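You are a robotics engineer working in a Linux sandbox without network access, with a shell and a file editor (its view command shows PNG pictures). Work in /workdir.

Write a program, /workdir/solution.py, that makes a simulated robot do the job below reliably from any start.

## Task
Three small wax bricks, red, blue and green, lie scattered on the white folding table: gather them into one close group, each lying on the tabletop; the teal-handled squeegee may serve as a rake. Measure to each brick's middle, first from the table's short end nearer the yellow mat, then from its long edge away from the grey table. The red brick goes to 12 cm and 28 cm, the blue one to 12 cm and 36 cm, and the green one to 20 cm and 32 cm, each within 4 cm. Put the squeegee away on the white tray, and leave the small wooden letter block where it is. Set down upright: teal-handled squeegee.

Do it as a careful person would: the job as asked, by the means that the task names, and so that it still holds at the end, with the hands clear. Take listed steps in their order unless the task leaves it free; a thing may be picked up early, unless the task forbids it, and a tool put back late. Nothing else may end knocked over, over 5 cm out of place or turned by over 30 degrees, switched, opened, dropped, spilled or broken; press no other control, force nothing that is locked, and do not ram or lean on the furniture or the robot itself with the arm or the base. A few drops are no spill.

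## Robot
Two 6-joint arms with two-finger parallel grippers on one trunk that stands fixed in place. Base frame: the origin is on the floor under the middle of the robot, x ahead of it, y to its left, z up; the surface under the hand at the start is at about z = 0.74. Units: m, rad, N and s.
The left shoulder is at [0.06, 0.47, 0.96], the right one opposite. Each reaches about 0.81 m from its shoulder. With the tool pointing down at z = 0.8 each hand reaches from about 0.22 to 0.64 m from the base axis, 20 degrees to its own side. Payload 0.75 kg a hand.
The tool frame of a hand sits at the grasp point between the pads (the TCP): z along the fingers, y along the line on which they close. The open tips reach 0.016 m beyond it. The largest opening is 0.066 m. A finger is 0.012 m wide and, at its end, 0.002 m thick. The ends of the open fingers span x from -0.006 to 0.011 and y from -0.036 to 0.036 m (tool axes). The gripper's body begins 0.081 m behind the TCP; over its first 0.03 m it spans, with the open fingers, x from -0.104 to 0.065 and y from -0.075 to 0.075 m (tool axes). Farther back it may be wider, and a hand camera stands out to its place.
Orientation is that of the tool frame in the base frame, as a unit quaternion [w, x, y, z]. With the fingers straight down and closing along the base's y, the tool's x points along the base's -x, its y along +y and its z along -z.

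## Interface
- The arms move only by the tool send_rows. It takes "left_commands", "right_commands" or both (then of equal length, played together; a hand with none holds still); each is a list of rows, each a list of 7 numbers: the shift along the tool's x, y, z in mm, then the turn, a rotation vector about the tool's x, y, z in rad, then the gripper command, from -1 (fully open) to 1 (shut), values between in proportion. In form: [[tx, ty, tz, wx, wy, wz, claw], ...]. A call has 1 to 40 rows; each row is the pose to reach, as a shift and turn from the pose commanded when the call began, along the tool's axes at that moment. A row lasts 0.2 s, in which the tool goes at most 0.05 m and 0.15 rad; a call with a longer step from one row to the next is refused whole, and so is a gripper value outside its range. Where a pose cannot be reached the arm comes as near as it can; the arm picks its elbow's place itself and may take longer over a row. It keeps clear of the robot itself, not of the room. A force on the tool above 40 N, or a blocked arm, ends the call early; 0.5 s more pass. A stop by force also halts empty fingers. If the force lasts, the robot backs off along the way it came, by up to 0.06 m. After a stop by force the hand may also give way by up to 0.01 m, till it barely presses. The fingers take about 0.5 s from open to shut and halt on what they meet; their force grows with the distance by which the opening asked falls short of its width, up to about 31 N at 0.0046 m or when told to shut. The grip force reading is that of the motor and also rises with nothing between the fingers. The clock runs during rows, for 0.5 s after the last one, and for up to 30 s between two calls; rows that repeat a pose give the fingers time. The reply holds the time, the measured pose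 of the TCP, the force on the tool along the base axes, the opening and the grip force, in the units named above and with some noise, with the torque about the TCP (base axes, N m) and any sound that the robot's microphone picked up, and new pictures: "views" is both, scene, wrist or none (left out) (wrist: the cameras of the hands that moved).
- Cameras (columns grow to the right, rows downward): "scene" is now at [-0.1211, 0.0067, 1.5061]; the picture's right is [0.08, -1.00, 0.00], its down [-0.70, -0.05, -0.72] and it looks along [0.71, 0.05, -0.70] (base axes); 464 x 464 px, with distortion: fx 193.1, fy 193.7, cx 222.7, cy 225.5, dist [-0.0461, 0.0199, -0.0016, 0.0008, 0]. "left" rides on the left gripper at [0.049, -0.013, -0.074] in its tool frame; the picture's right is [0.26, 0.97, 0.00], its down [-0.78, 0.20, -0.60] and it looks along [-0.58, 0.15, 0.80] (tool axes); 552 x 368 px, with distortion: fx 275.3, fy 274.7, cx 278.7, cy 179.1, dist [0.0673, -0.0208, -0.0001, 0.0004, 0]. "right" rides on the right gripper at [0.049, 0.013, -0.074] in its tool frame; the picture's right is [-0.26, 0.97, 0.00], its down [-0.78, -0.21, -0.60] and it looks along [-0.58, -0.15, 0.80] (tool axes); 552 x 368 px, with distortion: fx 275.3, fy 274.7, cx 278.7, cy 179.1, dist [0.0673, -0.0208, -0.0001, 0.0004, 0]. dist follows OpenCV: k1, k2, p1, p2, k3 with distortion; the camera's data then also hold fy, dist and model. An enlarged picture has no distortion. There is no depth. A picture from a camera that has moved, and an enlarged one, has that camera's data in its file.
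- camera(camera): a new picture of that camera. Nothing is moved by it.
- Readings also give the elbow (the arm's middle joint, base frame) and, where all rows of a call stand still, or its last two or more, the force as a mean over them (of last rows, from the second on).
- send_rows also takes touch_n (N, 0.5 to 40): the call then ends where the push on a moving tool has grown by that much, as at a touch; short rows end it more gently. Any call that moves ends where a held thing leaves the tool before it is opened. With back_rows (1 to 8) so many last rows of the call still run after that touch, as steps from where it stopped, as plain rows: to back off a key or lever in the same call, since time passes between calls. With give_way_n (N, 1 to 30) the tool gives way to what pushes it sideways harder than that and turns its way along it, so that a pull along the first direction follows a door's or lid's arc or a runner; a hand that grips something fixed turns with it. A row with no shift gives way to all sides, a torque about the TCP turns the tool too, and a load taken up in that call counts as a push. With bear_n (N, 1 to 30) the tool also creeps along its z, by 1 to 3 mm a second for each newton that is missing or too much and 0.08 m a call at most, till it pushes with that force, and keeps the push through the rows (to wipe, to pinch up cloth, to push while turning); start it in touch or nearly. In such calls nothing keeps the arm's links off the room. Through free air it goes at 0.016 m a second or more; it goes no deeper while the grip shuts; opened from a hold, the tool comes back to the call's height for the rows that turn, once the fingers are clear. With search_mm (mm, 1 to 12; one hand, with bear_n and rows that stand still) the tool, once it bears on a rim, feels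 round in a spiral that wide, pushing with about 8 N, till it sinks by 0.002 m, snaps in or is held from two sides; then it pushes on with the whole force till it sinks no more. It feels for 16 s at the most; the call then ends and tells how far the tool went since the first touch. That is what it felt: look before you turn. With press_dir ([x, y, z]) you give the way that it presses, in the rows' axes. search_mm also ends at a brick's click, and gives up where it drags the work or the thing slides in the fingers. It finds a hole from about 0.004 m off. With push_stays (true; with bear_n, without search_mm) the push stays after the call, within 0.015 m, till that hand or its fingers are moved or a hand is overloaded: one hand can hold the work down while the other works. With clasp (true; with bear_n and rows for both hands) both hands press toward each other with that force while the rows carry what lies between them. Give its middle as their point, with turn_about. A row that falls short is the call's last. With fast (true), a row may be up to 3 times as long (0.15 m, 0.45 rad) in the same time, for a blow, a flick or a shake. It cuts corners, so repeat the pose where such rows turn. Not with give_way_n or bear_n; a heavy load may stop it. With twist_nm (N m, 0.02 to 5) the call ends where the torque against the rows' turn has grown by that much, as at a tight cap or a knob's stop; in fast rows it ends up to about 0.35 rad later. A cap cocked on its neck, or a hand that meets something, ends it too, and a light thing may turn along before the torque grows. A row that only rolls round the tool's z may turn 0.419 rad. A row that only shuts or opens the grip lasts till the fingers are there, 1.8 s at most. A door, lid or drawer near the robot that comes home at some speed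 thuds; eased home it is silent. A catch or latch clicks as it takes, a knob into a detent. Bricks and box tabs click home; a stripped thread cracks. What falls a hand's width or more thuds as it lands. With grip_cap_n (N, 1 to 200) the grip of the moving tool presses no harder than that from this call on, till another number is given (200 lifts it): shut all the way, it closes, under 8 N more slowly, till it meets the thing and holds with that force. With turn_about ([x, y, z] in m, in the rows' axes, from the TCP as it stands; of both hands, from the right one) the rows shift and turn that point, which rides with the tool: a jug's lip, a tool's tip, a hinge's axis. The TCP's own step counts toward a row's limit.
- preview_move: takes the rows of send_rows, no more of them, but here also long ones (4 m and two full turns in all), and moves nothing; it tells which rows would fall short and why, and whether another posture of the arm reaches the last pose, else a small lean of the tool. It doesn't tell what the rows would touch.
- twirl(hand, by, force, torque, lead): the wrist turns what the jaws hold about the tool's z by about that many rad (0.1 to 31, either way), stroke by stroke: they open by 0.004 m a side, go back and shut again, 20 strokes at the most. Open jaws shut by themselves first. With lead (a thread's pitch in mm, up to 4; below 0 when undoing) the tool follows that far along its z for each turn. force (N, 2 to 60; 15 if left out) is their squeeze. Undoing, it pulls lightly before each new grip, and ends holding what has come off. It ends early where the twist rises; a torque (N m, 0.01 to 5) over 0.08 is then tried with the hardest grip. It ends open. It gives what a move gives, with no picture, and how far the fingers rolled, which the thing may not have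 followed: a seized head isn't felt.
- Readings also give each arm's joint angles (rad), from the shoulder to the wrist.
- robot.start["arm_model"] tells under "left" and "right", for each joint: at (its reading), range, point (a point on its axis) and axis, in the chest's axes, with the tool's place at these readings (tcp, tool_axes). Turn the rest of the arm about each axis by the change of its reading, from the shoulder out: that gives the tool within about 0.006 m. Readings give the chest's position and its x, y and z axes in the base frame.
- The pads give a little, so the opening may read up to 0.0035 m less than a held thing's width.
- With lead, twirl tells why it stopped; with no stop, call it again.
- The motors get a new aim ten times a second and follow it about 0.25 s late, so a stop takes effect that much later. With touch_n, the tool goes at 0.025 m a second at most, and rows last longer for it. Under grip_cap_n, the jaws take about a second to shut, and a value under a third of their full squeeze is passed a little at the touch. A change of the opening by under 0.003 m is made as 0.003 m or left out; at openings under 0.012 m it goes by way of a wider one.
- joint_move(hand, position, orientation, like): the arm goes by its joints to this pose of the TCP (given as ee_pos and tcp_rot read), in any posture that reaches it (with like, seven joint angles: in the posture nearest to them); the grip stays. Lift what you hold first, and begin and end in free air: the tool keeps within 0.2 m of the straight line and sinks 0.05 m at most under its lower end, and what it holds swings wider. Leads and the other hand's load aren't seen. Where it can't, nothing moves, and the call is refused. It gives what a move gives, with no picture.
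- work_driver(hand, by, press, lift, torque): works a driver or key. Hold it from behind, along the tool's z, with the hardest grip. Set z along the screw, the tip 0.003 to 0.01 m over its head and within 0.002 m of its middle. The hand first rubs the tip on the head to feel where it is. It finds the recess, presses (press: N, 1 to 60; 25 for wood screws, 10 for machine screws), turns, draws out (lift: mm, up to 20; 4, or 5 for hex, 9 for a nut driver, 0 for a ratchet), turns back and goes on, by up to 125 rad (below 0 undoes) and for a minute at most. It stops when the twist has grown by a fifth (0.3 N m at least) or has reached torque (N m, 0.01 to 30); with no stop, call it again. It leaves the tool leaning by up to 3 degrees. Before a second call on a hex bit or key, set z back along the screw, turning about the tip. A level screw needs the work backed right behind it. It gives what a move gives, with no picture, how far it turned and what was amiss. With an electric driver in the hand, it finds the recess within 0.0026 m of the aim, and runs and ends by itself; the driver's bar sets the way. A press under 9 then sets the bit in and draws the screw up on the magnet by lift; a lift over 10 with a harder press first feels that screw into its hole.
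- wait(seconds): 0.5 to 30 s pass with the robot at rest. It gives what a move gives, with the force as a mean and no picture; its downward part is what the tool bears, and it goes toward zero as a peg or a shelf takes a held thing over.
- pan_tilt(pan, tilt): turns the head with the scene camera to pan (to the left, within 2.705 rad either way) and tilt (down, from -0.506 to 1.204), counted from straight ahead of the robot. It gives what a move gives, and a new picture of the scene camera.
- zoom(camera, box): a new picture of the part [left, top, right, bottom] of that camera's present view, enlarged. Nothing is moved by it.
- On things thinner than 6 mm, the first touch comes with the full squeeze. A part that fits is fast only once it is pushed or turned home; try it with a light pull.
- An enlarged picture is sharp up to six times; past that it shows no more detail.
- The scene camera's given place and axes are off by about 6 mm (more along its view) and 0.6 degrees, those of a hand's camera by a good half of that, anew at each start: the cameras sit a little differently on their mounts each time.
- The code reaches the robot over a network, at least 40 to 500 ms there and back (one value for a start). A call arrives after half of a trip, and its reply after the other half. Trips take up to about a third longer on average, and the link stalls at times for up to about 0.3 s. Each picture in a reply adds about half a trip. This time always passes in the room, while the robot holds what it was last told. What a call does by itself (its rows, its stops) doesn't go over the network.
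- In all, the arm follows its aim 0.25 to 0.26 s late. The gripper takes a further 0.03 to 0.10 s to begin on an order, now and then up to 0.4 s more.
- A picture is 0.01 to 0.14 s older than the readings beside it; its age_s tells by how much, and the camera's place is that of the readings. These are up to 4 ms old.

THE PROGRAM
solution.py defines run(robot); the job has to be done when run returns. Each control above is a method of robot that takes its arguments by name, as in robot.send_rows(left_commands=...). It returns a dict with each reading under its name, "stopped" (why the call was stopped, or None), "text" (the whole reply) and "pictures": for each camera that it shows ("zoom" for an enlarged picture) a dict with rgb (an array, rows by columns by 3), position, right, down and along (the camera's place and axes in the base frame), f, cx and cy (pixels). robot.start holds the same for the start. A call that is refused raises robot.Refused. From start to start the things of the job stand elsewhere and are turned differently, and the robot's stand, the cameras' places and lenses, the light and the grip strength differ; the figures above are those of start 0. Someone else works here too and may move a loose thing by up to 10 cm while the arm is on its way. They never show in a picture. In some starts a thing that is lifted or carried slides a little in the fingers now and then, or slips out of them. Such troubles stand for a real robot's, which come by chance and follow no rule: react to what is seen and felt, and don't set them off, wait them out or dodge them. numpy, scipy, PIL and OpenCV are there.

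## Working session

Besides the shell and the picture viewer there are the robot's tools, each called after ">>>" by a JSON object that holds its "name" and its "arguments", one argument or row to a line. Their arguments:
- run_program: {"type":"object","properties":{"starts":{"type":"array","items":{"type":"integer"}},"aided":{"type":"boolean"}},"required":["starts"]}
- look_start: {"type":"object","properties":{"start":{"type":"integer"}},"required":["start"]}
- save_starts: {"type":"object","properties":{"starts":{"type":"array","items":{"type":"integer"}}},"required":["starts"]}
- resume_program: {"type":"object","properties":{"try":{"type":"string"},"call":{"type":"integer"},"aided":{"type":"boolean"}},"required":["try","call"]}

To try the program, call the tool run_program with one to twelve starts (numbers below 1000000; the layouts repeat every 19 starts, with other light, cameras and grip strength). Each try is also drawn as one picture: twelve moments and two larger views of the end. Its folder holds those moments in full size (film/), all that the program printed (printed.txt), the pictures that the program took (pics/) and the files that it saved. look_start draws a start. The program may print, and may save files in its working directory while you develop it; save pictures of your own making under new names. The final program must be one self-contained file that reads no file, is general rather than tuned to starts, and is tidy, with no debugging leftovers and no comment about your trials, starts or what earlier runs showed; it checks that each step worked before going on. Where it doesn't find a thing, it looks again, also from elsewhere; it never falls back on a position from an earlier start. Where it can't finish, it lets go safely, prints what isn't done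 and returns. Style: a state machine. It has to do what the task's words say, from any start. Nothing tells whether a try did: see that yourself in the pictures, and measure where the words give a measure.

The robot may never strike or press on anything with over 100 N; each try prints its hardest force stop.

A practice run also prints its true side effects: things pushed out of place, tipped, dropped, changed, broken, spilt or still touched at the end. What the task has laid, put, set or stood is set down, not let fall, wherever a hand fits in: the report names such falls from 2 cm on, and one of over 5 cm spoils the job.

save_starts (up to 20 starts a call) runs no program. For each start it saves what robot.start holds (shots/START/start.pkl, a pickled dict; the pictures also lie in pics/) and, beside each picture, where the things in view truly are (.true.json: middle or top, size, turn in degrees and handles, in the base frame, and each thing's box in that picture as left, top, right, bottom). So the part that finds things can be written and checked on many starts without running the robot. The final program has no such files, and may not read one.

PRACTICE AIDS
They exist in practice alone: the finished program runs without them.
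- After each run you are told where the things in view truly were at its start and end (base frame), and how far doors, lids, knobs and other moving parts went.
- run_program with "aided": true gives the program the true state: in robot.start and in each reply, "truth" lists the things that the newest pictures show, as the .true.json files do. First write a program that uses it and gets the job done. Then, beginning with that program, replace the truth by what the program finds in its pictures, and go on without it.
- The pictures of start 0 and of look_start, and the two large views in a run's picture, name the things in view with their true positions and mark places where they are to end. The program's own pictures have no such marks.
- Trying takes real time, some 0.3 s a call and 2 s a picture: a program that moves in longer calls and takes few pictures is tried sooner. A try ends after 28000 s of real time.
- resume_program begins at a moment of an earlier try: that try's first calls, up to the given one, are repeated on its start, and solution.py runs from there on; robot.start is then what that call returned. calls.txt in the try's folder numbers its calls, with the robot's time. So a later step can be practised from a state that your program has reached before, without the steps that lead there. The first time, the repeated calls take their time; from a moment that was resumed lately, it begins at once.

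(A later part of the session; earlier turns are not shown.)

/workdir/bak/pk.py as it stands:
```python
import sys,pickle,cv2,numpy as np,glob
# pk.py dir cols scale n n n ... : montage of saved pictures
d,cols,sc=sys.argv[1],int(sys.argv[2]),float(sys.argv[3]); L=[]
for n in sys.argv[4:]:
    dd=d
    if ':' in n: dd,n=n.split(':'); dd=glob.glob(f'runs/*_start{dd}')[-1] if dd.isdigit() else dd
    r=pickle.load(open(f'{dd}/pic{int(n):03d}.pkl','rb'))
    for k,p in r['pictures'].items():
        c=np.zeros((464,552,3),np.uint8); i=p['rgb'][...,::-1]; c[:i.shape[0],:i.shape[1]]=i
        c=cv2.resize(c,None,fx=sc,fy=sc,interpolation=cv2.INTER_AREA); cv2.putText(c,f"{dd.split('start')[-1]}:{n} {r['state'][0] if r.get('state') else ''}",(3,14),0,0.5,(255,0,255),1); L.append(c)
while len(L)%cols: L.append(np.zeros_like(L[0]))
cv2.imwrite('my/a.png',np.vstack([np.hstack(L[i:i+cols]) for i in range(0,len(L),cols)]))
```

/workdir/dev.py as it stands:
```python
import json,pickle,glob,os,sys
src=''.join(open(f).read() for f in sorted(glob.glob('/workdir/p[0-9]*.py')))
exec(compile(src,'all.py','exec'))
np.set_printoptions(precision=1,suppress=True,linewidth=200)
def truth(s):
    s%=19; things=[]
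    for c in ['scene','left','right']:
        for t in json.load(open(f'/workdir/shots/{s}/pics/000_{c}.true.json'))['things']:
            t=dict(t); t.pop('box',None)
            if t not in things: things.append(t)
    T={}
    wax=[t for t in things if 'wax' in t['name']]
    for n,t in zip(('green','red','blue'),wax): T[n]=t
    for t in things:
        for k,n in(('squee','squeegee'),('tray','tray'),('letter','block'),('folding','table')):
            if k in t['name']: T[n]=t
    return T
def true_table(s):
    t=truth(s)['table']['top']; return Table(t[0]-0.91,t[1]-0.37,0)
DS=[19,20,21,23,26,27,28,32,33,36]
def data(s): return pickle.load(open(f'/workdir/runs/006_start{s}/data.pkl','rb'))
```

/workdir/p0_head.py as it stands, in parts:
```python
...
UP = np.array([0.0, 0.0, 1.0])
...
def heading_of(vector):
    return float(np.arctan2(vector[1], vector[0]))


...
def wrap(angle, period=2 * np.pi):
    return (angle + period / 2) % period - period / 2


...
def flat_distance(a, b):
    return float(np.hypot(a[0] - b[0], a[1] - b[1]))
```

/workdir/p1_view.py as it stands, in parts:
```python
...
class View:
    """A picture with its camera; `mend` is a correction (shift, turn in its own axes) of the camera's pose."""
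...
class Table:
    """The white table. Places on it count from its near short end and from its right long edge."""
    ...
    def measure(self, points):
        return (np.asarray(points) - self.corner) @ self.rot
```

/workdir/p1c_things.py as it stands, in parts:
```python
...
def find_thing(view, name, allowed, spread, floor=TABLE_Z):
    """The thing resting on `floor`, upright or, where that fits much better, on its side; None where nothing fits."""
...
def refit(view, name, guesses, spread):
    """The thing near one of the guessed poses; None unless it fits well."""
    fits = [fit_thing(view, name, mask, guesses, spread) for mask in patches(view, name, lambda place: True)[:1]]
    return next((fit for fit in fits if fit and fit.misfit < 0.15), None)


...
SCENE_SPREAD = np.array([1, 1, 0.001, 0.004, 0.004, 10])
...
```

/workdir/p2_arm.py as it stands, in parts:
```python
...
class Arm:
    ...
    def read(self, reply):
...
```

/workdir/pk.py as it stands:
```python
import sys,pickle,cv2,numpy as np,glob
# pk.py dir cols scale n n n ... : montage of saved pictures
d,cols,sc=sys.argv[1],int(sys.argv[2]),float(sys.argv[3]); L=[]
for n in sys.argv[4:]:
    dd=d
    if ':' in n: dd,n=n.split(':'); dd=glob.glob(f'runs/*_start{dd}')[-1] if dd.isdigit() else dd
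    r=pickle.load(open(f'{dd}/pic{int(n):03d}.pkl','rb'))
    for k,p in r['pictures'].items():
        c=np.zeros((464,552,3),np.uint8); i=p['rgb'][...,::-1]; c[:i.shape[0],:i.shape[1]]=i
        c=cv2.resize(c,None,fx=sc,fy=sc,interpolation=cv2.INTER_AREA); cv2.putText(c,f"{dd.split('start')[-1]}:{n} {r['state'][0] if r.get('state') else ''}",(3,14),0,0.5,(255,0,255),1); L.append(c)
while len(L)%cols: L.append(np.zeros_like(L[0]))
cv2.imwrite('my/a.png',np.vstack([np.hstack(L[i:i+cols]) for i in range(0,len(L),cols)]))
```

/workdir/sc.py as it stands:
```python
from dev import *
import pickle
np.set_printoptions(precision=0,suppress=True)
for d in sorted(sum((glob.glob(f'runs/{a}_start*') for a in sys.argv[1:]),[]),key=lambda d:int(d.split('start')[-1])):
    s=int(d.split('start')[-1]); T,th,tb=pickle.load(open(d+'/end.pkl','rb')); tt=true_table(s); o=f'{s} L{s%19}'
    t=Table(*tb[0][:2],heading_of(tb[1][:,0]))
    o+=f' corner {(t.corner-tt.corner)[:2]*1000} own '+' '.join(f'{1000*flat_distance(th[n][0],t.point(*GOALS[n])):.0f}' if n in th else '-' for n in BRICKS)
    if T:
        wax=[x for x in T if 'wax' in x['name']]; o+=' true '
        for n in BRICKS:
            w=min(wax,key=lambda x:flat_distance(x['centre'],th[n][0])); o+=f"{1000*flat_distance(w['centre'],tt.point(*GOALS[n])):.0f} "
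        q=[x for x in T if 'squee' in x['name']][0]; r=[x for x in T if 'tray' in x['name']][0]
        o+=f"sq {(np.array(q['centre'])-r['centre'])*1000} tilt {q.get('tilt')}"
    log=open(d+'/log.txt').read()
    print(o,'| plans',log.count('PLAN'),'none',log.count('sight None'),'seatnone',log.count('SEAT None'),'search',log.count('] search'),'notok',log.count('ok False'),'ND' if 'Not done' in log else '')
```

```bash
cd /workdir && python3 sc.py 024; for s in 79 76; do echo == $s; grep -E "PLAN|MOVED" runs/024_start$s/log.txt | cut -c1-200 | head -12; done; echo == 77; tail -60 runs/024_start77/log.txt | cut -c1-170
```

```text
76 L0 corner [ 3. -5.] own 2 12 6 true 2 15 2 sq [ 1.  2. 38.] tilt 0 | plans 8 none 1 seatnone 0 search 0 notok 0 
77 L1 corner [0. 1.] own 8 10 20 true 3 6 18 sq [  0. -11.  41.] tilt 4 | plans 6 none 0 seatnone 0 search 0 notok 0 
78 L2 corner [ 5. -1.] own 4 11 5 true 3 10 2 sq [-1. -1. 38.] tilt 0 | plans 7 none 0 seatnone 0 search 0 notok 0 
79 L3 corner [-3. -1.] own 3 8 193 true 4 6 190 sq [ 2.  0. 38.] tilt 0 | plans 15 none 1 seatnone 0 search 0 notok 0 ND
81 L5 corner [-3. -7.] own 4 5 12 true 3 5 11 sq [ 1. -5. 38.] tilt 0 | plans 6 none 0 seatnone 0 search 0 notok 1 
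83 L7 corner [-2.  4.] own 9 5 2 true 13 4 5 sq [ 3. -1. 38.] tilt 0 | plans 8 none 0 seatnone 0 search 0 notok 0 
84 L8 corner [-3. -4.] own 8 22 4 true 10 25 7 sq [-3. -4. 38.] tilt 0 | plans 10 none 1 seatnone 1 search 0 notok 2 
85 L9 corner [-4. -2.] own 7 3 10 true 7 5 9 sq [-3.  0. 38.] tilt 0 | plans 8 none 0 seatnone 0 search 0 notok 1 
== 79
   PLAN carry right lean 15 cost 0.4 final True red [ 0.567 -0.357  0.749] hd 117 tilt 0.0 mis 0.00 -> red [ 0.397 -0.192  0.749] hd 90 tilt 0.0 mis 0.00
   PLAN carry right lean 0 cost 0.1 final True red [ 0.596 -0.433  0.749] hd -64 tilt 0.0 mis 0.00 -> red [ 0.397 -0.192  0.749] hd -90 tilt 0.0 mis 0.00
    #38 MOVED block [ 0.634 -0.283  0.752] hd 93 tilt 0.0 mis 0.04 -> block [ 0.418 -0.326  0.752] hd 59 tilt 0.0 mis 0.08
   PLAN carry right lean 15 cost 1.3 final True blue [ 0.384 -0.019  0.749] hd 109 tilt 0.0 mis 0.00 -> blue [ 0.397 -0.112  0.749] hd 90 tilt 0.0 mis 0.00
   PLAN carry right lean 44 cost 17.6 final False RAKE 2 squeegee [ 0.439 -0.365  0.775] hd -72 tilt 0.0 mis 0.00 -> squeegee [ 0.644 -0.115  0.775] hd -10 tilt 0.0 mis 0.00
    #89 MOVED block [ 0.634 -0.283  0.752] hd 93 tilt 0.0 mis 0.04 -> block [ 0.423 -0.327  0.752] hd 118 tilt 0.0 mis 0.16
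   PLAN carry right lean 44 cost 19.6 final False RAKE 2 squeegee [ 0.439 -0.365  0.775] hd -72 tilt 0.0 mis 0.00 -> squeegee [ 0.644 -0.115  0.775] hd -10 tilt 0.0 mis 0.00
    #97 MOVED block [ 0.634 -0.283  0.752] hd 93 tilt 0.0 mis 0.04 -> block [ 0.427 -0.325  0.752] hd 104 tilt 0.0 mis 0.18
   PLAN carry right lean 44 cost 21.6 final False RAKE 2 squeegee [ 0.439 -0.365  0.775] hd -72 tilt 0.0 mis 0.00 -> squeegee [ 0.644 -0.115  0.775] hd -10 tilt 0.0 mis 0.00
    #105 MOVED block [ 0.635 -0.282  0.752] hd 92 tilt 0.0 mis 0.04 -> block [ 0.427 -0.324  0.752] hd 104 tilt 0.0 mis 0.19
   PLAN carry right lean 44 cost 23.6 final False RAKE 2 squeegee [ 0.439 -0.365  0.775] hd -72 tilt 0.0 mis 0.00 -> squeegee [ 0.644 -0.115  0.775] hd -10 tilt 0.0 mis 0.00
    #113 MOVED block [ 0.635 -0.282  0.752] hd 92 tilt 0.0 mis 0.04 -> block [ 0.422 -0.327  0.752] hd 117 tilt 0.0 mis 0.16
== 76
   PLAN draw right lean 8 inward 0 cost 2.4 red [ 0.513 -0.306  0.749] hd 122 tilt 0.0 mis 0.04 [-0.21   0.161 -0.   ]
   PLAN carry right lean 0 cost 0.1 final True red [ 0.566 -0.293  0.749] hd -57 tilt 0.0 mis 0.00 -> red [ 0.303 -0.145  0.749] hd -90 tilt 0.0 mis 0.00
   PLAN carry left lean 25 cost 3.1 final True blue [0.634 0.143 0.749] hd -20 tilt 0.0 mis 0.00 -> blue [ 0.303 -0.065  0.749] hd -90 tilt 0.0 mis 0.00
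   PLAN carry right lean 0 cost 12.9 final False squeegee [ 0.394 -0.372  0.775] hd 13 tilt 0.0 mis 0.00 -> squeegee [ 0.4   -0.225  0.775] hd 0 tilt 0.0 mis 0.00
   PLAN carry right lean 44 cost 12.8 final False RAKE 4 squeegee [ 0.399 -0.227  0.775] hd -3 tilt 0.1 mis 0.00 -> squeegee [ 0.593 -0.051  0.775] hd 48 tilt 0.0 mis 0.00
    #170 MOVED block [ 0.681 -0.235  0.752] hd 94 tilt 0.0 mis 0.04 -> block [ 0.532 -0.006  0.752] hd 57 tilt 0.0 mis 0.17
    #170 MOVED green [0.573 0.016 0.749] hd 56 tilt 0.0 mis 0.06 -> green [0.507 0.067 0.749] hd 56 tilt 0.0 mis 0.04
    #191 MOVED block [ 0.532 -0.006  0.752] hd 57 tilt 0.0 mis 0.17 -> block [ 0.681 -0.235  0.752] hd 94 tilt 0.0 mis 0.03
   PLAN draw left lean 18 inward 0 cost 3.9 green [0.506 0.068 0.749] hd 56 tilt 0.0 mis 0.05 [-0.123 -0.173 -0.   ]
   PLAN carry right lean 0 cost 4.6 final False squeegee [ 0.406 -0.221  0.775] hd -3 tilt 0.1 mis 0.00 -> squeegee [0.275 0.025 0.775] hd 0 tilt 0.0 mis 0.00
   PLAN carry left lean 0 cost 2.9 final True squeegee [0.275 0.027 0.775] hd -2 tilt 0.1 mis 0.00 -> squeegee [0.392 0.242 0.787] hd -94 tilt 0.0 mis 0.00
== 77
      #184 move left [0.443 0.024 0.78 ] ok True err [-0.8 -0.8  0.3] str 0.550 F [-15.5, 15.1, 4.5] op 0.0659
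      #185 move left [0.442 0.023 0.777] ok True err [-0.1 -0.3  0.5] str 0.551 F [-15.7, 15.5, 5.1] op 0.0659
      #186 move left [0.442 0.022 0.774] ok True err [ 0.4 -0.6  1. ] str 0.551 F [-16.0, 15.4, 4.2] op 0.0659
[236s #186] grip
    #188 held -3 grip [-2.347  4.032 10.622]
    opening 0.0317
[238s #188] carry
      #189 move left [0.443 0.02  0.823] ok True err [-3.1  2.7 -9.6] str 0.554 F [-1.6, 1.7, -11.3] op 0.0314
    #190 held -0 grip [-1.784  4.007 10.177]
      #191 move left [0.44  0.068 0.833] ok True err [-0.2  2.3  0.2] str 0.525 F [20.2, -18.3, -6.2] op 0.0314
    #192 held 1 grip [-1.517  4.005 10.783]
      #193 move left [0.437 0.103 0.837] ok True err [-0.3 -0.7  0.6] str 0.501 F [17.3, -16.3, -6.3] op 0.0314
    #194 held -0 grip [-0.886  3.691 10.451]
      #195 move left [0.435 0.139 0.837] ok True err [-0.4 -0.6  0.8] str 0.475 F [15.4, -15.5, -6.2] op 0.0314
    #196 held 0 grip [-0.922  3.293 10.841]
      #197 move left [0.432 0.187 0.831] ok True err [-0.9  0.4  0.7] str 0.435 F [12.4, -13.0, -7.0] op 0.0314
    #198 held -0 grip [-0.76   2.828 10.599]
      #199 move left [0.43  0.211 0.827] ok True err [-0.3  0.   1.6] str 0.414 F [13.0, -12.4, -7.5] op 0.0314
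    #200 held 0 grip [-0.717  2.672 10.99 ]
      #201 move left [0.429 0.223 0.824] ok True err [-0.  -0.2 -0.3] str 0.403 F [12.2, -12.3, -7.7] op 0.0314
    #202 held -0 grip [-1.142  2.763 10.643]
      #203 move left [0.426 0.258 0.823] ok True err [ 1.2 -1.1 -0.8] str 0.372 F [11.5, -10.5, -8.1] op 0.0314
    #204 held 0 grip [-0.666  2.463 10.986]
[253s #205] set_down
      #206 move left [0.429 0.257 0.803] ok True err [0.8 0.  3.1] str 0.372 F [0.8, -2.5, 5.1] op 0.0314
      #207 move left [0.429 0.257 0.8  ] ok True err [1.3 0.1 2.6] str 0.372 F [1.4, -2.7, 4.6] op 0.0314
      #208 move left [0.429 0.257 0.797] ok True err [1.6 0.6 3.1] str 0.372 F [1.2, -2.9, 5.6] op 0.0314
      #209 move left [0.429 0.257 0.794] ok True err [2.1 0.4 5. ] str 0.371 F [0.5, -1.8, 9.1] op 0.0314
      #210 move left [0.429 0.257 0.791] ok True err [2.6 0.2 7.9] str 0.371 F [-0.3, -2.8, 11.9] op 0.0314
    LAND squeegee centre 7.9 11.4
[258s #210] centre
    #211 SEAT squeegee [0.433 0.272 0.79 ] hd 27 tilt 2.0 mis 0.03 foot-tray [-10.593  17.426]
        TRUE [-9.  7. 41.] tilt 3 askew 36.0
      #212 move left [0.431 0.258 0.81 ] ok True err [1.8 0.3 1.3] str 0.374 F [-1.3, 0.9, -11.1] op 0.0314
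      #213 move left [0.444 0.24  0.811] ok True err [-0.3  0.   2.5] str 0.395 F [-11.1, 10.8, 1.0] op 0.0314
      #214 move left [0.444 0.24  0.808] ok True err [ 0.5 -0.9  3.4] str 0.395 F [0.6, 0.1, 5.0] op 0.0314
      #215 move left [0.444 0.24  0.805] ok True err [-0.5 -0.7  2.7] str 0.394 F [1.0, -0.1, 3.9] op 0.0314
      #216 move left [0.444 0.24  0.802] ok True err [-1.1 -0.1  2. ] str 0.394 F [1.3, -0.8, 4.0] op 0.0314
      #217 move left [0.444 0.24  0.799] ok True err [-0.9 -0.5  2.2] str 0.394 F [3.0, -1.6, 5.1] op 0.0314
      #218 move left [0.444 0.24  0.796] ok True err [-0.9 -0.4  3.5] str 0.394 F [1.7, -2.1, 6.8] op 0.0314
      #219 move left [0.444 0.24  0.793] ok True err [-0.6 -1.   5.3] str 0.394 F [2.2, -2.6, 11.1] op 0.0314
    #220 SEAT squeegee [0.445 0.251 0.79 ] hd 25 tilt 1.5 mis 0.03 foot-tray [ 1.728 -3.425]
        TRUE [  3. -11.  41.] tilt 3 askew 36.0
[266s #220] let_go
      #221 move left [0.443 0.239 0.798] ok True err [-1.7 -0.3  0.4] str 0.394 F [-0.3, 2.9, -12.1] op 0.0314
    #223 SEAT squeegee [0.442 0.252 0.79 ] hd 26 tilt 0.2 mis 0.03 foot-tray [-0.885 -3.627]
        TRUE [  0. -11.  41.] tilt 4 askew 36.0
      #224 move left [0.439 0.237 0.809] ok True err [ 1.8 -2.9  4.4] str 0.394 F [12.8, -9.0, -8.7] op 0.0544
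[269s #224] survey
      #225 move left [0.429 0.231 0.891] ok True err [-2.   0.7 -1.7] str 0.402 F [-0.1, 1.6, -9.9] op 0.0544
      #226 move left [0.427 0.231 0.96 ] ok True err [0.7 0.1 0.7] str 0.481 F [-15.1, 9.9, -5.3] op 0.0544
      #227 move left [0.34 0.47 1.02] ok True err [ 0.1 -1.9 -2.5] str 0.382 F [13.8, -1.0, 0.9] op 0.0659
      tray [0.443 0.257 0.749] hd 165 tilt 0.0 mis 0.00
      block [ 0.729 -0.131  0.752] hd 95 tilt 0.0 mis 0.03
      red [ 0.259 -0.038  0.749] hd 162 tilt 0.0 mis 0.05
      blue [0.26  0.046 0.749] hd 78 tilt 0.0 mis 0.07
      green [ 0.344 -0.015  0.749] hd 48 tilt 0.0 mis 0.06
      squeegee [0.447 0.25  0.787] hd 20 tilt 0.1 mis 0.09
[277s #228] choose
[277s #228] finish
```

```bash
cd /workdir && python3 pk.py runs/024_start79 2 1.2 38 89 runs/024_start76:170 runs/024_start76:191
```

```text
(no output)
```

View /workdir/my/a.png

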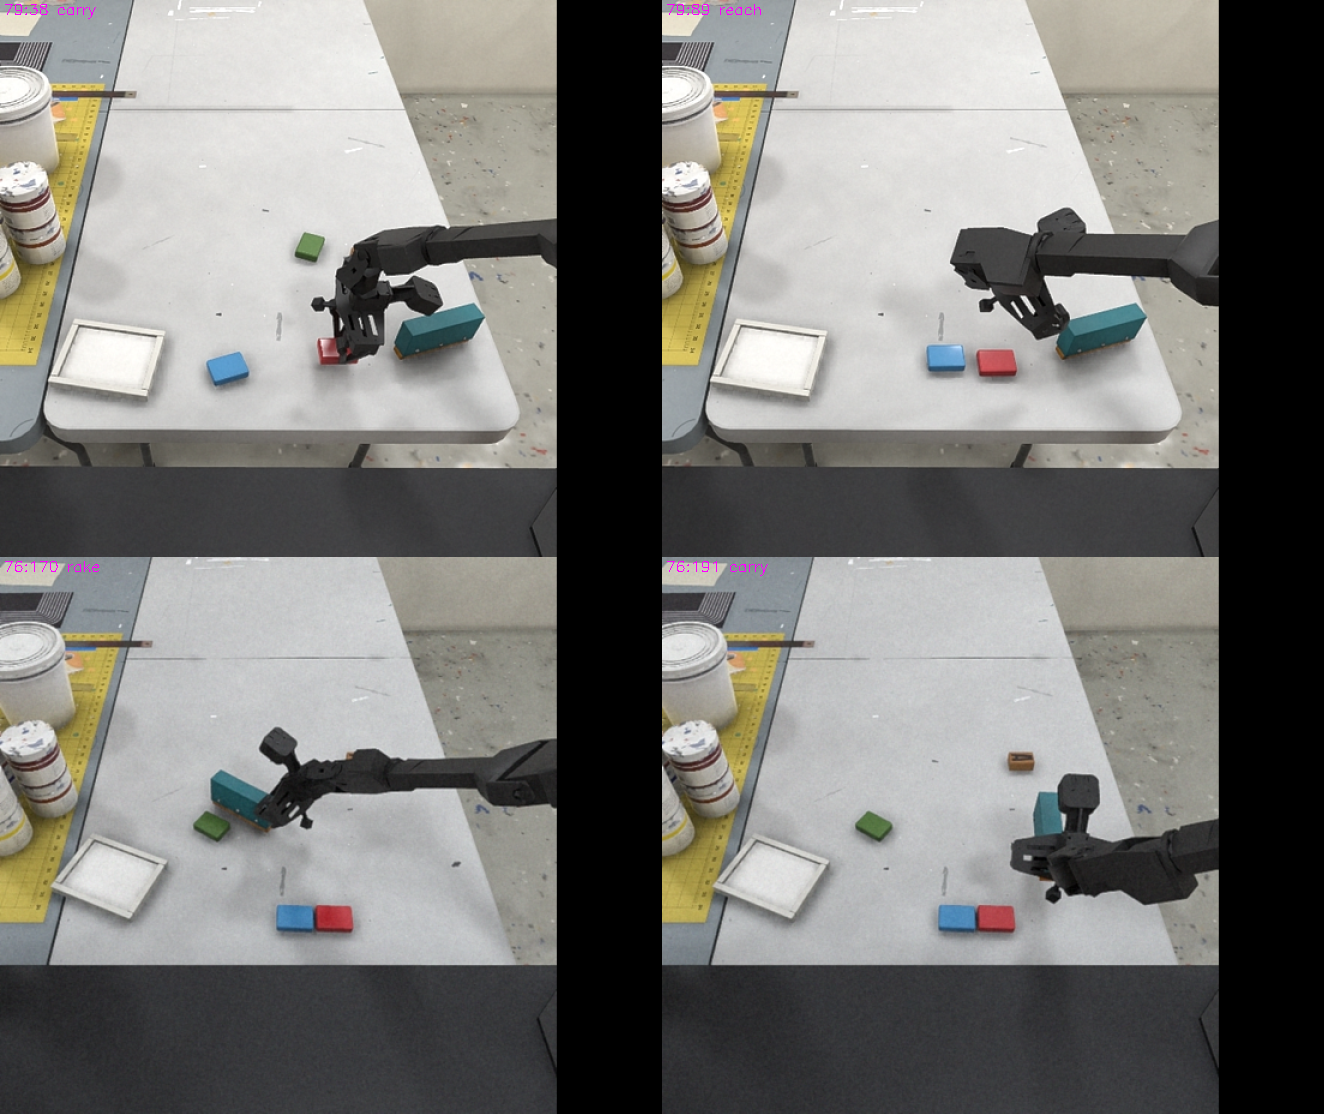

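```bash
cd /workdir && cat > t15.py <<'E'
exec(open('dev.py').read())
from multiprocessing import Pool
np.set_printoptions(precision=3,suppress=True)
def one(f):
    r=pickle.load(open(f,'rb'))
    if 'zoom' not in r['pictures'] or not r['state'] or r['state'][3] is None or 'block' not in r['state'][2]: return None
    st,_,things,mend,tb,_=r['state']
    if st not in('reach','carry','touch','rake','survey'): return None
    v=View(r['pictures']['zoom'],mend); table=Table(*tb[0][:2],heading_of(tb[1][:,0]))
    def on(p):
        a,c,_=table.measure(p); return -0.02<a<0.88 and -0.05<c<Table.WIDTH
    s=int(f.split('start')[-1].split('/')[0]); T=truth(s).get('block')
    t=find_thing(v,'block',on,SCENE_SPREAD)
    if not t: return (f,st,None)
    ref=T['centre'] if T else things['block'][0]
    return (f,st,flat_distance(t.pos,ref),t.misfit,t.unseen,t.tipped)
if __name__=='__main__':
    F=sorted(sum((glob.glob(f'runs/{a}_start*/pic*.pkl') for a in sys.argv[1:]),[]))
    with Pool(2) as p: R=[r for r in p.map(one,F,8) if r]
    print(len(R),'none',sum(r[2] is None for r in R))
    good=[r for r in R if r[2] is not None and r[2]<0.025]; bad=[r for r in R if r[2] is not None and r[2]>=0.025]
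    print('good',len(good),'unseen pct',np.percentile([r[4] for r in good],[50,90,97,100]),'survey',np.percentile([r[4] for r in good if r[1]=='survey'],[50,90,97,100]))
    for r in bad: print(r[0][5:],r[1],np.array(r[2:]))
E
time python3 t15.py 013 014 024; python3 pk.py runs/024_start77 2 1.2 211 220 223 228
```

```text
519 none 35
good 463 unseen pct [0.013 0.062 0.133 0.653] survey [0.013 0.047 0.069 0.078]
013_start58/pic156.pkl carry [0.289 0.29  0.597 0.   ]
013_start60/pic036.pkl carry [0.215 0.076 0.463 0.   ]
013_start60/pic055.pkl reach [0.215 0.175 0.471 0.   ]
013_start60/pic070.pkl carry [0.215 0.171 0.46  0.   ]
013_start65/pic120.pkl reach [0.307 0.187 0.493 0.   ]
014_start71/pic035.pkl touch [0.033 0.07  0.448 1.   ]
014_start71/pic136.pkl carry [0.26  0.14  0.744 1.   ]
024_start76/pic170.pkl rake [0.265 0.171 0.586 0.   ]
024_start79/pic038.pkl carry [0.222 0.076 0.414 0.   ]
024_start79/pic039.pkl carry [0.223 0.069 0.456 0.   ]
024_start79/pic073.pkl carry [0.228 0.216 0.469 0.   ]
024_start79/pic089.pkl reach [0.218 0.157 0.455 0.   ]
024_start79/pic097.pkl reach [0.214 0.176 0.444 0.   ]
024_start79/pic105.pkl reach [0.214 0.187 0.451 0.   ]
024_start79/pic113.pkl reach [0.219 0.164 0.451 0.   ]
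024_start79/pic121.pkl reach [0.215 0.159 0.474 0.   ]
024_start79/pic129.pkl reach [0.214 0.174 0.441 0.   ]
024_start79/pic137.pkl reach [0.219 0.158 0.448 0.   ]
024_start79/pic145.pkl reach [0.214 0.183 0.447 0.   ]
024_start79/pic153.pkl reach [0.22  0.177 0.442 0.   ]
024_start79/pic161.pkl reach [0.214 0.17  0.485 0.   ]
real	0m30.184s
user	0m54.093s
sys	0m2.847s
```

View /workdir/my/a.png

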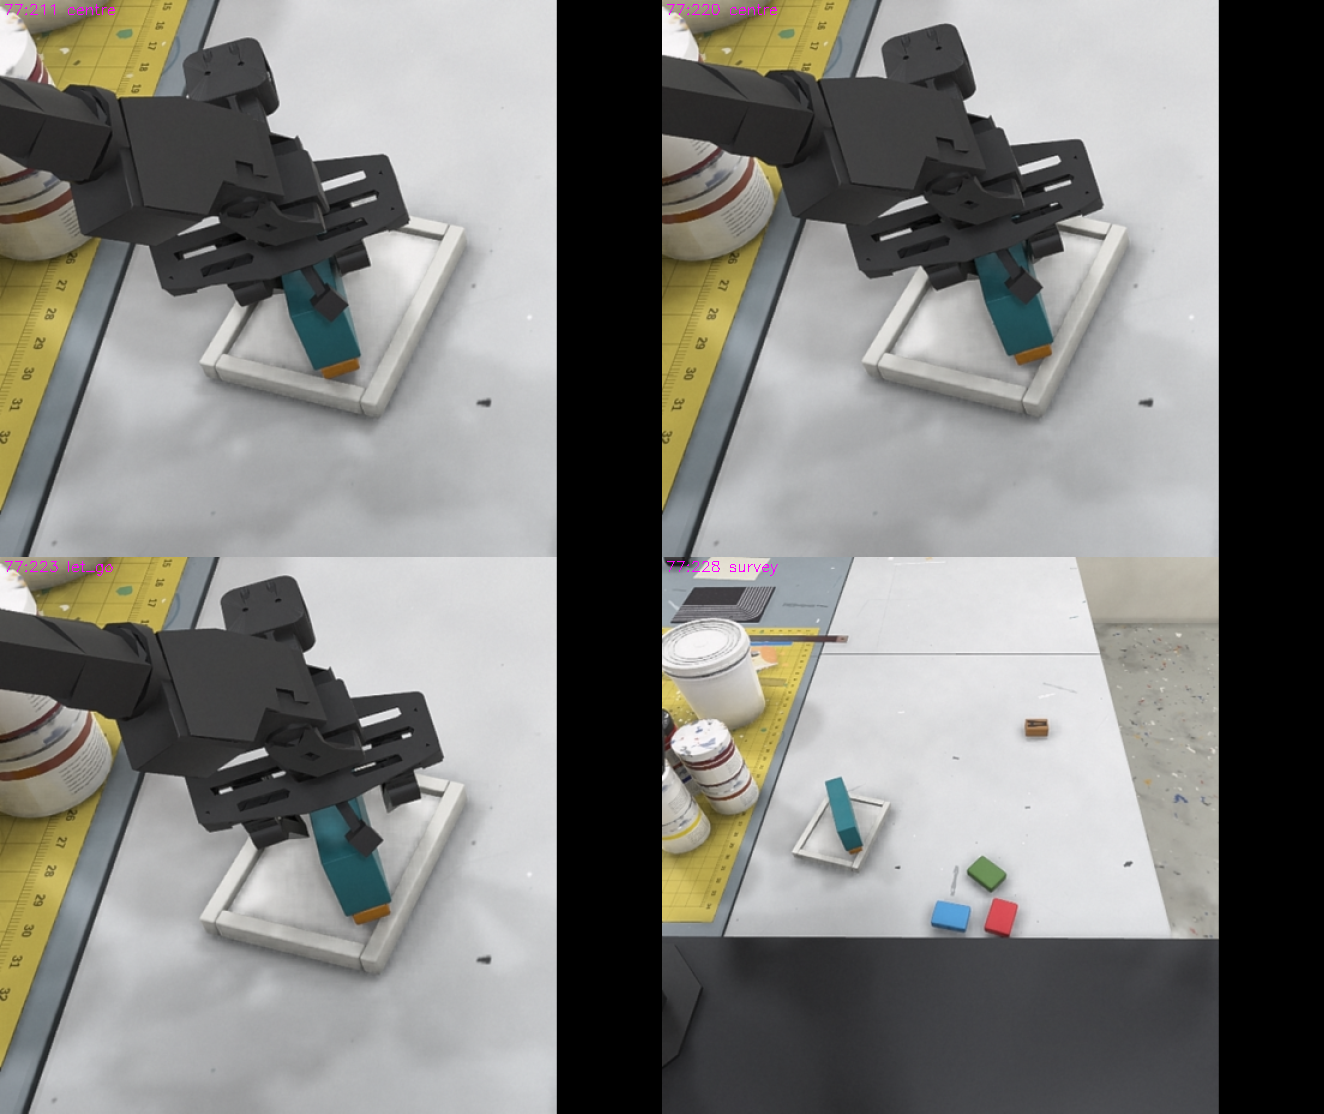

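```bash
cd /workdir && cat > t16.py <<'E'
exec(open('dev.py').read())
from multiprocessing import Pool
np.set_printoptions(precision=1,suppress=True)
SP={'now':[.02,.02,.002,.1,.03,.1],'yaw.03':[.02,.02,.002,.1,.03,.03],'yaw.015':[.02,.02,.002,.1,.03,.015],'yaw.008':[.02,.02,.002,.1,.03,.008],'y.015r.03':[.02,.02,.002,.03,.03,.015],'y.015r.03p.015':[.02,.02,.002,.03,.015,.015],'y.015p.015':[.02,.02,.001,.1,.015,.015]}
def one(f):
    r=pickle.load(open(f,'rb'))
    if 'zoom' not in r['pictures'] or not r['state'] or r['state'][0] not in('centre',): return None
    st,_,things,mend,tb,tg=r['state']
    v=View(r['pictures']['zoom'],mend); T={t['name']:t for t in r.get('truth',[])}
    q,t=T.get('teal-handled squeegee'),T.get('gesso tray')
    if not(q and t): return None
    true=(np.array(q['centre'])-t['centre'])[:2]; out=[]
    for k,sp in SP.items():
        s=refit(v,'squeegee',[(tg[0]+0.003*UP,tg[1])],np.array(sp))
        out.append([np.nan]*3 if not s else [1000*np.linalg.norm((s.pos-things['tray'][0])[:2]-true),1000*np.linalg.norm((s.foot-things['tray'][0])[:2]-true),np.degrees(wrap(s.heading-np.radians(q['yaw']),np.pi))])
    return f,np.array(out),np.degrees(wrap(heading_of(tg[1][:,0])-np.radians(q['yaw']),np.pi)),q['tilt']
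if __name__=='__main__':
    F=sorted(sum((glob.glob(f'runs/{a}_start*/pic*.pkl') for a in sys.argv[1:]),[]))
    with Pool(2) as p: R=[r for r in p.map(one,F,8) if r]
    for r in R: print(r[0][5:],'tilt',r[3],f'planhd {r[2]:.1f}','pos',r[1][:,0],'hd',r[1][:,2])
    A=np.array([r[1] for r in R])
    for i,k in enumerate(SP): print(k,'rms',np.sqrt(np.nanmean(A[:,i]**2,0)),'max',np.nanmax(np.abs(A[:,i]),0),'nan',np.isnan(A[:,i,0]).sum())
E
python3 t16.py 013 014 024
```

```text
013_start57/pic191.pkl tilt 3 planhd 1.9 pos [1.3 1.4 1.7 2.3 1.6 1.  1.2] hd [-0.4 -0.3 -0.   0.7 -0.  -0.3 -0.2]
013_start57/pic200.pkl tilt 3 planhd 1.9 pos [0.6 0.7 1.2 2.  1.1 0.4 0.9] hd [-0.8 -0.7 -0.4  0.6 -0.3 -0.6 -0.6]
013_start58/pic211.pkl tilt 2 planhd -3.0 pos [1.8 1.  2.4 3.4 2.4 2.4 2.5] hd [ 1.9  0.4 -1.7 -2.7 -1.7 -1.7 -1.7]
013_start58/pic219.pkl tilt 1 planhd -3.0 pos [2.1 1.5 2.  2.8 2.  2.  2.2] hd [ 1.3  0.1 -1.6 -2.6 -1.6 -1.6 -1.6]
013_start59/pic162.pkl tilt 5 planhd -0.9 pos [1.5 1.6 1.7 1.8 1.8 1.9 1.7] hd [-0.3 -0.4 -0.6 -0.8 -0.8 -0.8 -0.6]
013_start59/pic170.pkl tilt 4 planhd -0.9 pos [1.7 1.7 1.7 1.7 1.5 1.5 1.8] hd [-0.3 -0.4 -0.7 -0.8 -0.9 -0.9 -0.7]
013_start60/pic190.pkl tilt 3 planhd -3.0 pos [1.1 1.2 1.5 1.9 1.5 1.1 1.5] hd [ 0.7 -0.6 -1.4 -2.3 -1.4 -0.7 -0.8]
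013_start60/pic201.pkl tilt 1 planhd -3.0 pos [1.7 1.9 2.  1.9 2.1 2.2 1.9] hd [-0.4 -0.7 -1.6 -2.4 -1.6 -1.2 -1.2]
013_start61/pic274.pkl tilt 2 planhd 2.2 pos [1.9 2.  2.2 2.5 2.2 1.9 2.4] hd [0.9 1.1 1.5 1.9 1.4 1.2 1.3]
013_start61/pic283.pkl tilt 2 planhd 2.2 pos [1.6 1.7 1.8 2.1 1.8 1.5 2.1] hd [1.2 1.3 1.6 1.9 1.6 1.4 1.5]
013_start62/pic172.pkl tilt 2 planhd 0.0 pos [0.2 0.1 0.1 0.1 0.1 0.1 0.1] hd [-0.4 -0.3 -0.2 -0.1 -0.2 -0.2 -0.2]
013_start62/pic182.pkl tilt 2 planhd -1.0 pos [1.2 1.2 1.3 1.3 1.3 1.3 1.1] hd [-0.9 -1.  -1.  -1.  -1.  -1.  -1. ]
013_start63/pic186.pkl tilt 4 planhd -1.8 pos [0.7 0.7 0.8 0.9 0.8 0.7 0.7] hd [ 0.4  0.2 -0.3 -1.  -0.3  0.  -0.1]
013_start63/pic194.pkl tilt 3 planhd -1.8 pos [1.5 1.4 1.3 1.3 1.4 1.5 1.8] hd [ 0.7  0.4 -0.2 -1.1 -0.2  0.  -0. ]
013_start64/pic171.pkl tilt 1 planhd -0.0 pos [0.7 0.7 0.8 0.9 0.7 0.7 0.9] hd [-0.8 -0.6 -0.3 -0.2 -0.5 -0.5 -0.3]
013_start64/pic180.pkl tilt 1 planhd -0.0 pos [0.6 0.6 0.7 0.8 0.5 0.6 0.8] hd [-0.7 -0.5 -0.3 -0.2 -0.4 -0.4 -0.4]
013_start65/pic162.pkl tilt 0 planhd 0.1 pos [0.7 0.8 0.8 0.9 0.8 0.9 0.7] hd [-0.9 -0.8 -0.5 -0.2 -0.5 -0.4 -0.4]
013_start65/pic171.pkl tilt 0 planhd 0.1 pos [1.3 1.3 1.3 1.3 1.3 1.3 1.5] hd [-0.4 -0.3 -0.2 -0.1 -0.2 -0.2 -0.2]
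013_start66/pic237.pkl tilt 3 planhd 2.9 pos [1.  0.9 0.8 0.9 0.8 1.  0.9] hd [-0.1  0.4  1.1  2.   1.1  0.4  0.6]
013_start66/pic246.pkl tilt 0 planhd 1.9 pos [0.7 0.7 0.8 0.9 0.8 0.7 1. ] hd [-0.   0.2  0.7  1.4  0.7  0.3  0.3]
014_start61/pic247.pkl tilt 1 planhd 2.2 pos [1.8 1.9 2.1 2.4 2.1 1.8 2.4] hd [1.1 1.3 1.5 1.9 1.5 1.3 1.4]
014_start61/pic255.pkl tilt 1 planhd 2.2 pos [2.8 2.9 3.2 3.6 3.2 2.9 3.4] hd [0.7 0.9 1.2 1.7 1.2 1.  1.1]
014_start67/pic216.pkl tilt 1 planhd -2.1 pos [4.  4.  4.  4.1 4.1 4.1 4. ] hd [-2.  -2.  -2.  -2.1 -2.1 -2.1 -2. ]
014_start67/pic224.pkl tilt 1 planhd -1.1 pos [5.2 4.6 3.9 3.4 4.  4.  3.8] hd [-3.6 -2.9 -2.  -1.4 -2.1 -2.1 -2.1]
014_start68/pic191.pkl tilt 1 planhd -3.1 pos [3.1 3.1 3.  2.9 3.  3.  3. ] hd [-0.4 -0.9 -1.7 -2.5 -1.7 -1.4 -1.4]
014_start69/pic172.pkl tilt 3 planhd -2.0 pos [3.3 3.3 3.3 3.3 3.2 3.3 3.3] hd [-2.  -2.  -2.  -2.  -2.1 -2.1 -2. ]
014_start69/pic181.pkl tilt 2 planhd -1.0 pos [4.1 3.9 3.6 3.3 3.6 3.7 3.7] hd [-2.5 -2.3 -1.8 -1.3 -2.  -2.  -1.9]
014_start70/pic256.pkl tilt 3 planhd 7.0 pos [2.  2.1 3.9 5.5 3.9 3.9 4. ] hd [0.3 1.8 4.7 6.4 4.8 4.8 4.7]
014_start70/pic266.pkl tilt 1 planhd 7.0 pos [2.1 1.5 2.7 3.8 2.7 2.7 2.7] hd [1.  2.3 5.1 6.5 5.2 5.2 5.1]
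014_start71/pic237.pkl tilt 3 planhd 2.1 pos [0.3 0.3 0.4 0.8 0.6 0.5 0.3] hd [0.1 0.3 0.7 1.5 0.7 0.6 0.6]
014_start72/pic178.pkl tilt 2 planhd 0.1 pos [1.7 1.7 1.7 1.7 1.7 1.7 1.9] hd [0.5 0.4 0.3 0.2 0.3 0.2 0.3]
014_start73/pic229.pkl tilt 0 planhd 1.4 pos [1.2 1.2 1.1 1.  1.1 1.1 1.1] hd [0.8 0.9 1.  1.2 1.  1.  1. ]
014_start73/pic237.pkl tilt 0 planhd 1.4 pos [1.1 1.2 1.3 1.5 1.3 1.3 1.3] hd [0.2 0.4 0.7 1.1 0.7 0.7 0.7]
014_start74/pic177.pkl tilt 1 planhd -1.1 pos [5.1 3.9 2.2 1.4 2.2 2.2 2.1] hd [-5.4 -4.1 -2.2 -1.4 -2.3 -2.3 -2.2]
014_start74/pic186.pkl tilt 1 planhd -1.1 pos [5.9 4.  2.5 1.8 2.5 2.5 2.5] hd [-6.  -4.  -2.3 -1.5 -2.3 -2.3 -2.3]
014_start75/pic141.pkl tilt 1 planhd -0.3 pos [2.7 2.7 2.7 2.7 2.6 2.6 3.1] hd [-0.4 -0.4 -0.4 -0.3 -0.4 -0.3 -0.3]
014_start75/pic151.pkl tilt 0 planhd -0.3 pos [1.9 1.9 1.9 2.  2.  2.  1.4] hd [ 0.  -0.  -0.1 -0.2 -0.1 -0.1 -0. ]
014_start75/pic159.pkl tilt 0 planhd -0.3 pos [3.3 3.3 3.4 3.4 3.4 3.4 2.9] hd [-0.1 -0.1 -0.2 -0.2 -0.2 -0.2 -0.2]
024_start76/pic323.pkl tilt 3 planhd 2.9 pos [2.4 2.4 2.4 2.4 2.4 2.4 2.5] hd [0.2 0.8 1.9 2.6 1.9 1.9 1.9]
024_start76/pic332.pkl tilt 1 planhd 2.9 pos [2.1 2.  1.9 2.  1.9 1.9 1.9] hd [0.4 0.8 1.8 2.5 1.8 1.5 1.5]
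024_start77/pic211.pkl tilt 3 planhd -3.2 pos [9.4 4.7 3.3 3.  3.3 3.4 3.2] hd [ 5.8  0.1 -2.  -2.8 -2.  -2.  -2. ]
024_start77/pic220.pkl tilt 3 planhd -3.2 pos [6.8 3.8 2.5 2.3 2.5 2.5 2.3] hd [ 4.   0.5 -1.7 -2.7 -1.7 -1.7 -1.7]
024_start78/pic294.pkl tilt 2 planhd -2.1 pos [1.8 1.8 1.7 1.6 1.8 1.8 1.7] hd [-0.9 -1.1 -1.5 -1.8 -1.6 -1.6 -1.5]
024_start79/pic253.pkl tilt 3 planhd -2.1 pos [0.8 1.  1.4 1.8 1.4 1.5 1.4] hd [-0.1 -0.4 -1.1 -1.7 -1.1 -1.  -1. ]
024_start79/pic263.pkl tilt 0 planhd -3.1 pos [0.4 0.6 0.9 1.4 0.9 0.9 0.9] hd [-0.8 -1.1 -1.8 -2.6 -1.9 -1.9 -1.8]
024_start81/pic182.pkl tilt 5 planhd -1.0 pos [1.7 1.5 1.4 1.3 1.4 1.6 1.6] hd [-0.1 -0.4 -0.7 -0.9 -0.5 -0.5 -0.6]
024_start81/pic192.pkl tilt 5 planhd -1.0 pos [2.8 2.8 2.8 2.8 2.8 2.9 3. ] hd [-1.  -1.  -1.  -1.  -0.8 -0.8 -0.9]
024_start83/pic339.pkl tilt 2 planhd 0.3 pos [0.3 0.4 0.6 0.7 0.5 0.5 0.6] hd [-0.8 -0.5 -0.2  0.1 -0.3 -0.3 -0.2]
024_start83/pic348.pkl tilt 1 planhd 0.3 pos [1.  1.  1.  0.9 0.9 0.9 1. ] hd [-0.7 -0.5 -0.2  0.1 -0.3 -0.3 -0.2]
024_start84/pic329.pkl tilt 0 planhd 0.9 pos [2.  2.1 2.1 2.2 2.1 2.1 1.6] hd [-0.   0.1  0.4  0.7  0.4  0.4  0.4]
024_start85/pic302.pkl tilt 3 planhd 1.9 pos [3.  2.9 2.7 2.6 2.6 2.6 3.2] hd [0.5 0.7 1.  1.4 1.  0.9 0.8]
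024_start85/pic312.pkl tilt 2 planhd 0.9 pos [1.3 1.3 1.4 1.5 1.5 1.4 1.5] hd [-0.1  0.   0.3  0.6  0.3  0.1  0.1]
now rms [2.8 3.4 1.8] max [ 9.4 10.5  6. ] nan 0
yaw.03 rms [2.2 2.9 1.2] max [4.7 5.8 4.1] nan 0
yaw.015 rms [2.2 2.9 1.6] max [4.  5.5 5.1] nan 0
yaw.008 rms [2.3 3.1 2. ] max [5.5 6.4 6.5] nan 0
y.015r.03 rms [2.2 2.8 1.6] max [4.1 5.3 5.2] nan 0
y.015r.03p.015 rms [2.1 2.7 1.5] max [4.1 5.4 5.2] nan 0
y.015p.015 rms [2.2 2.8 1.5] max [4.  5.6 5.1] nan 0
```

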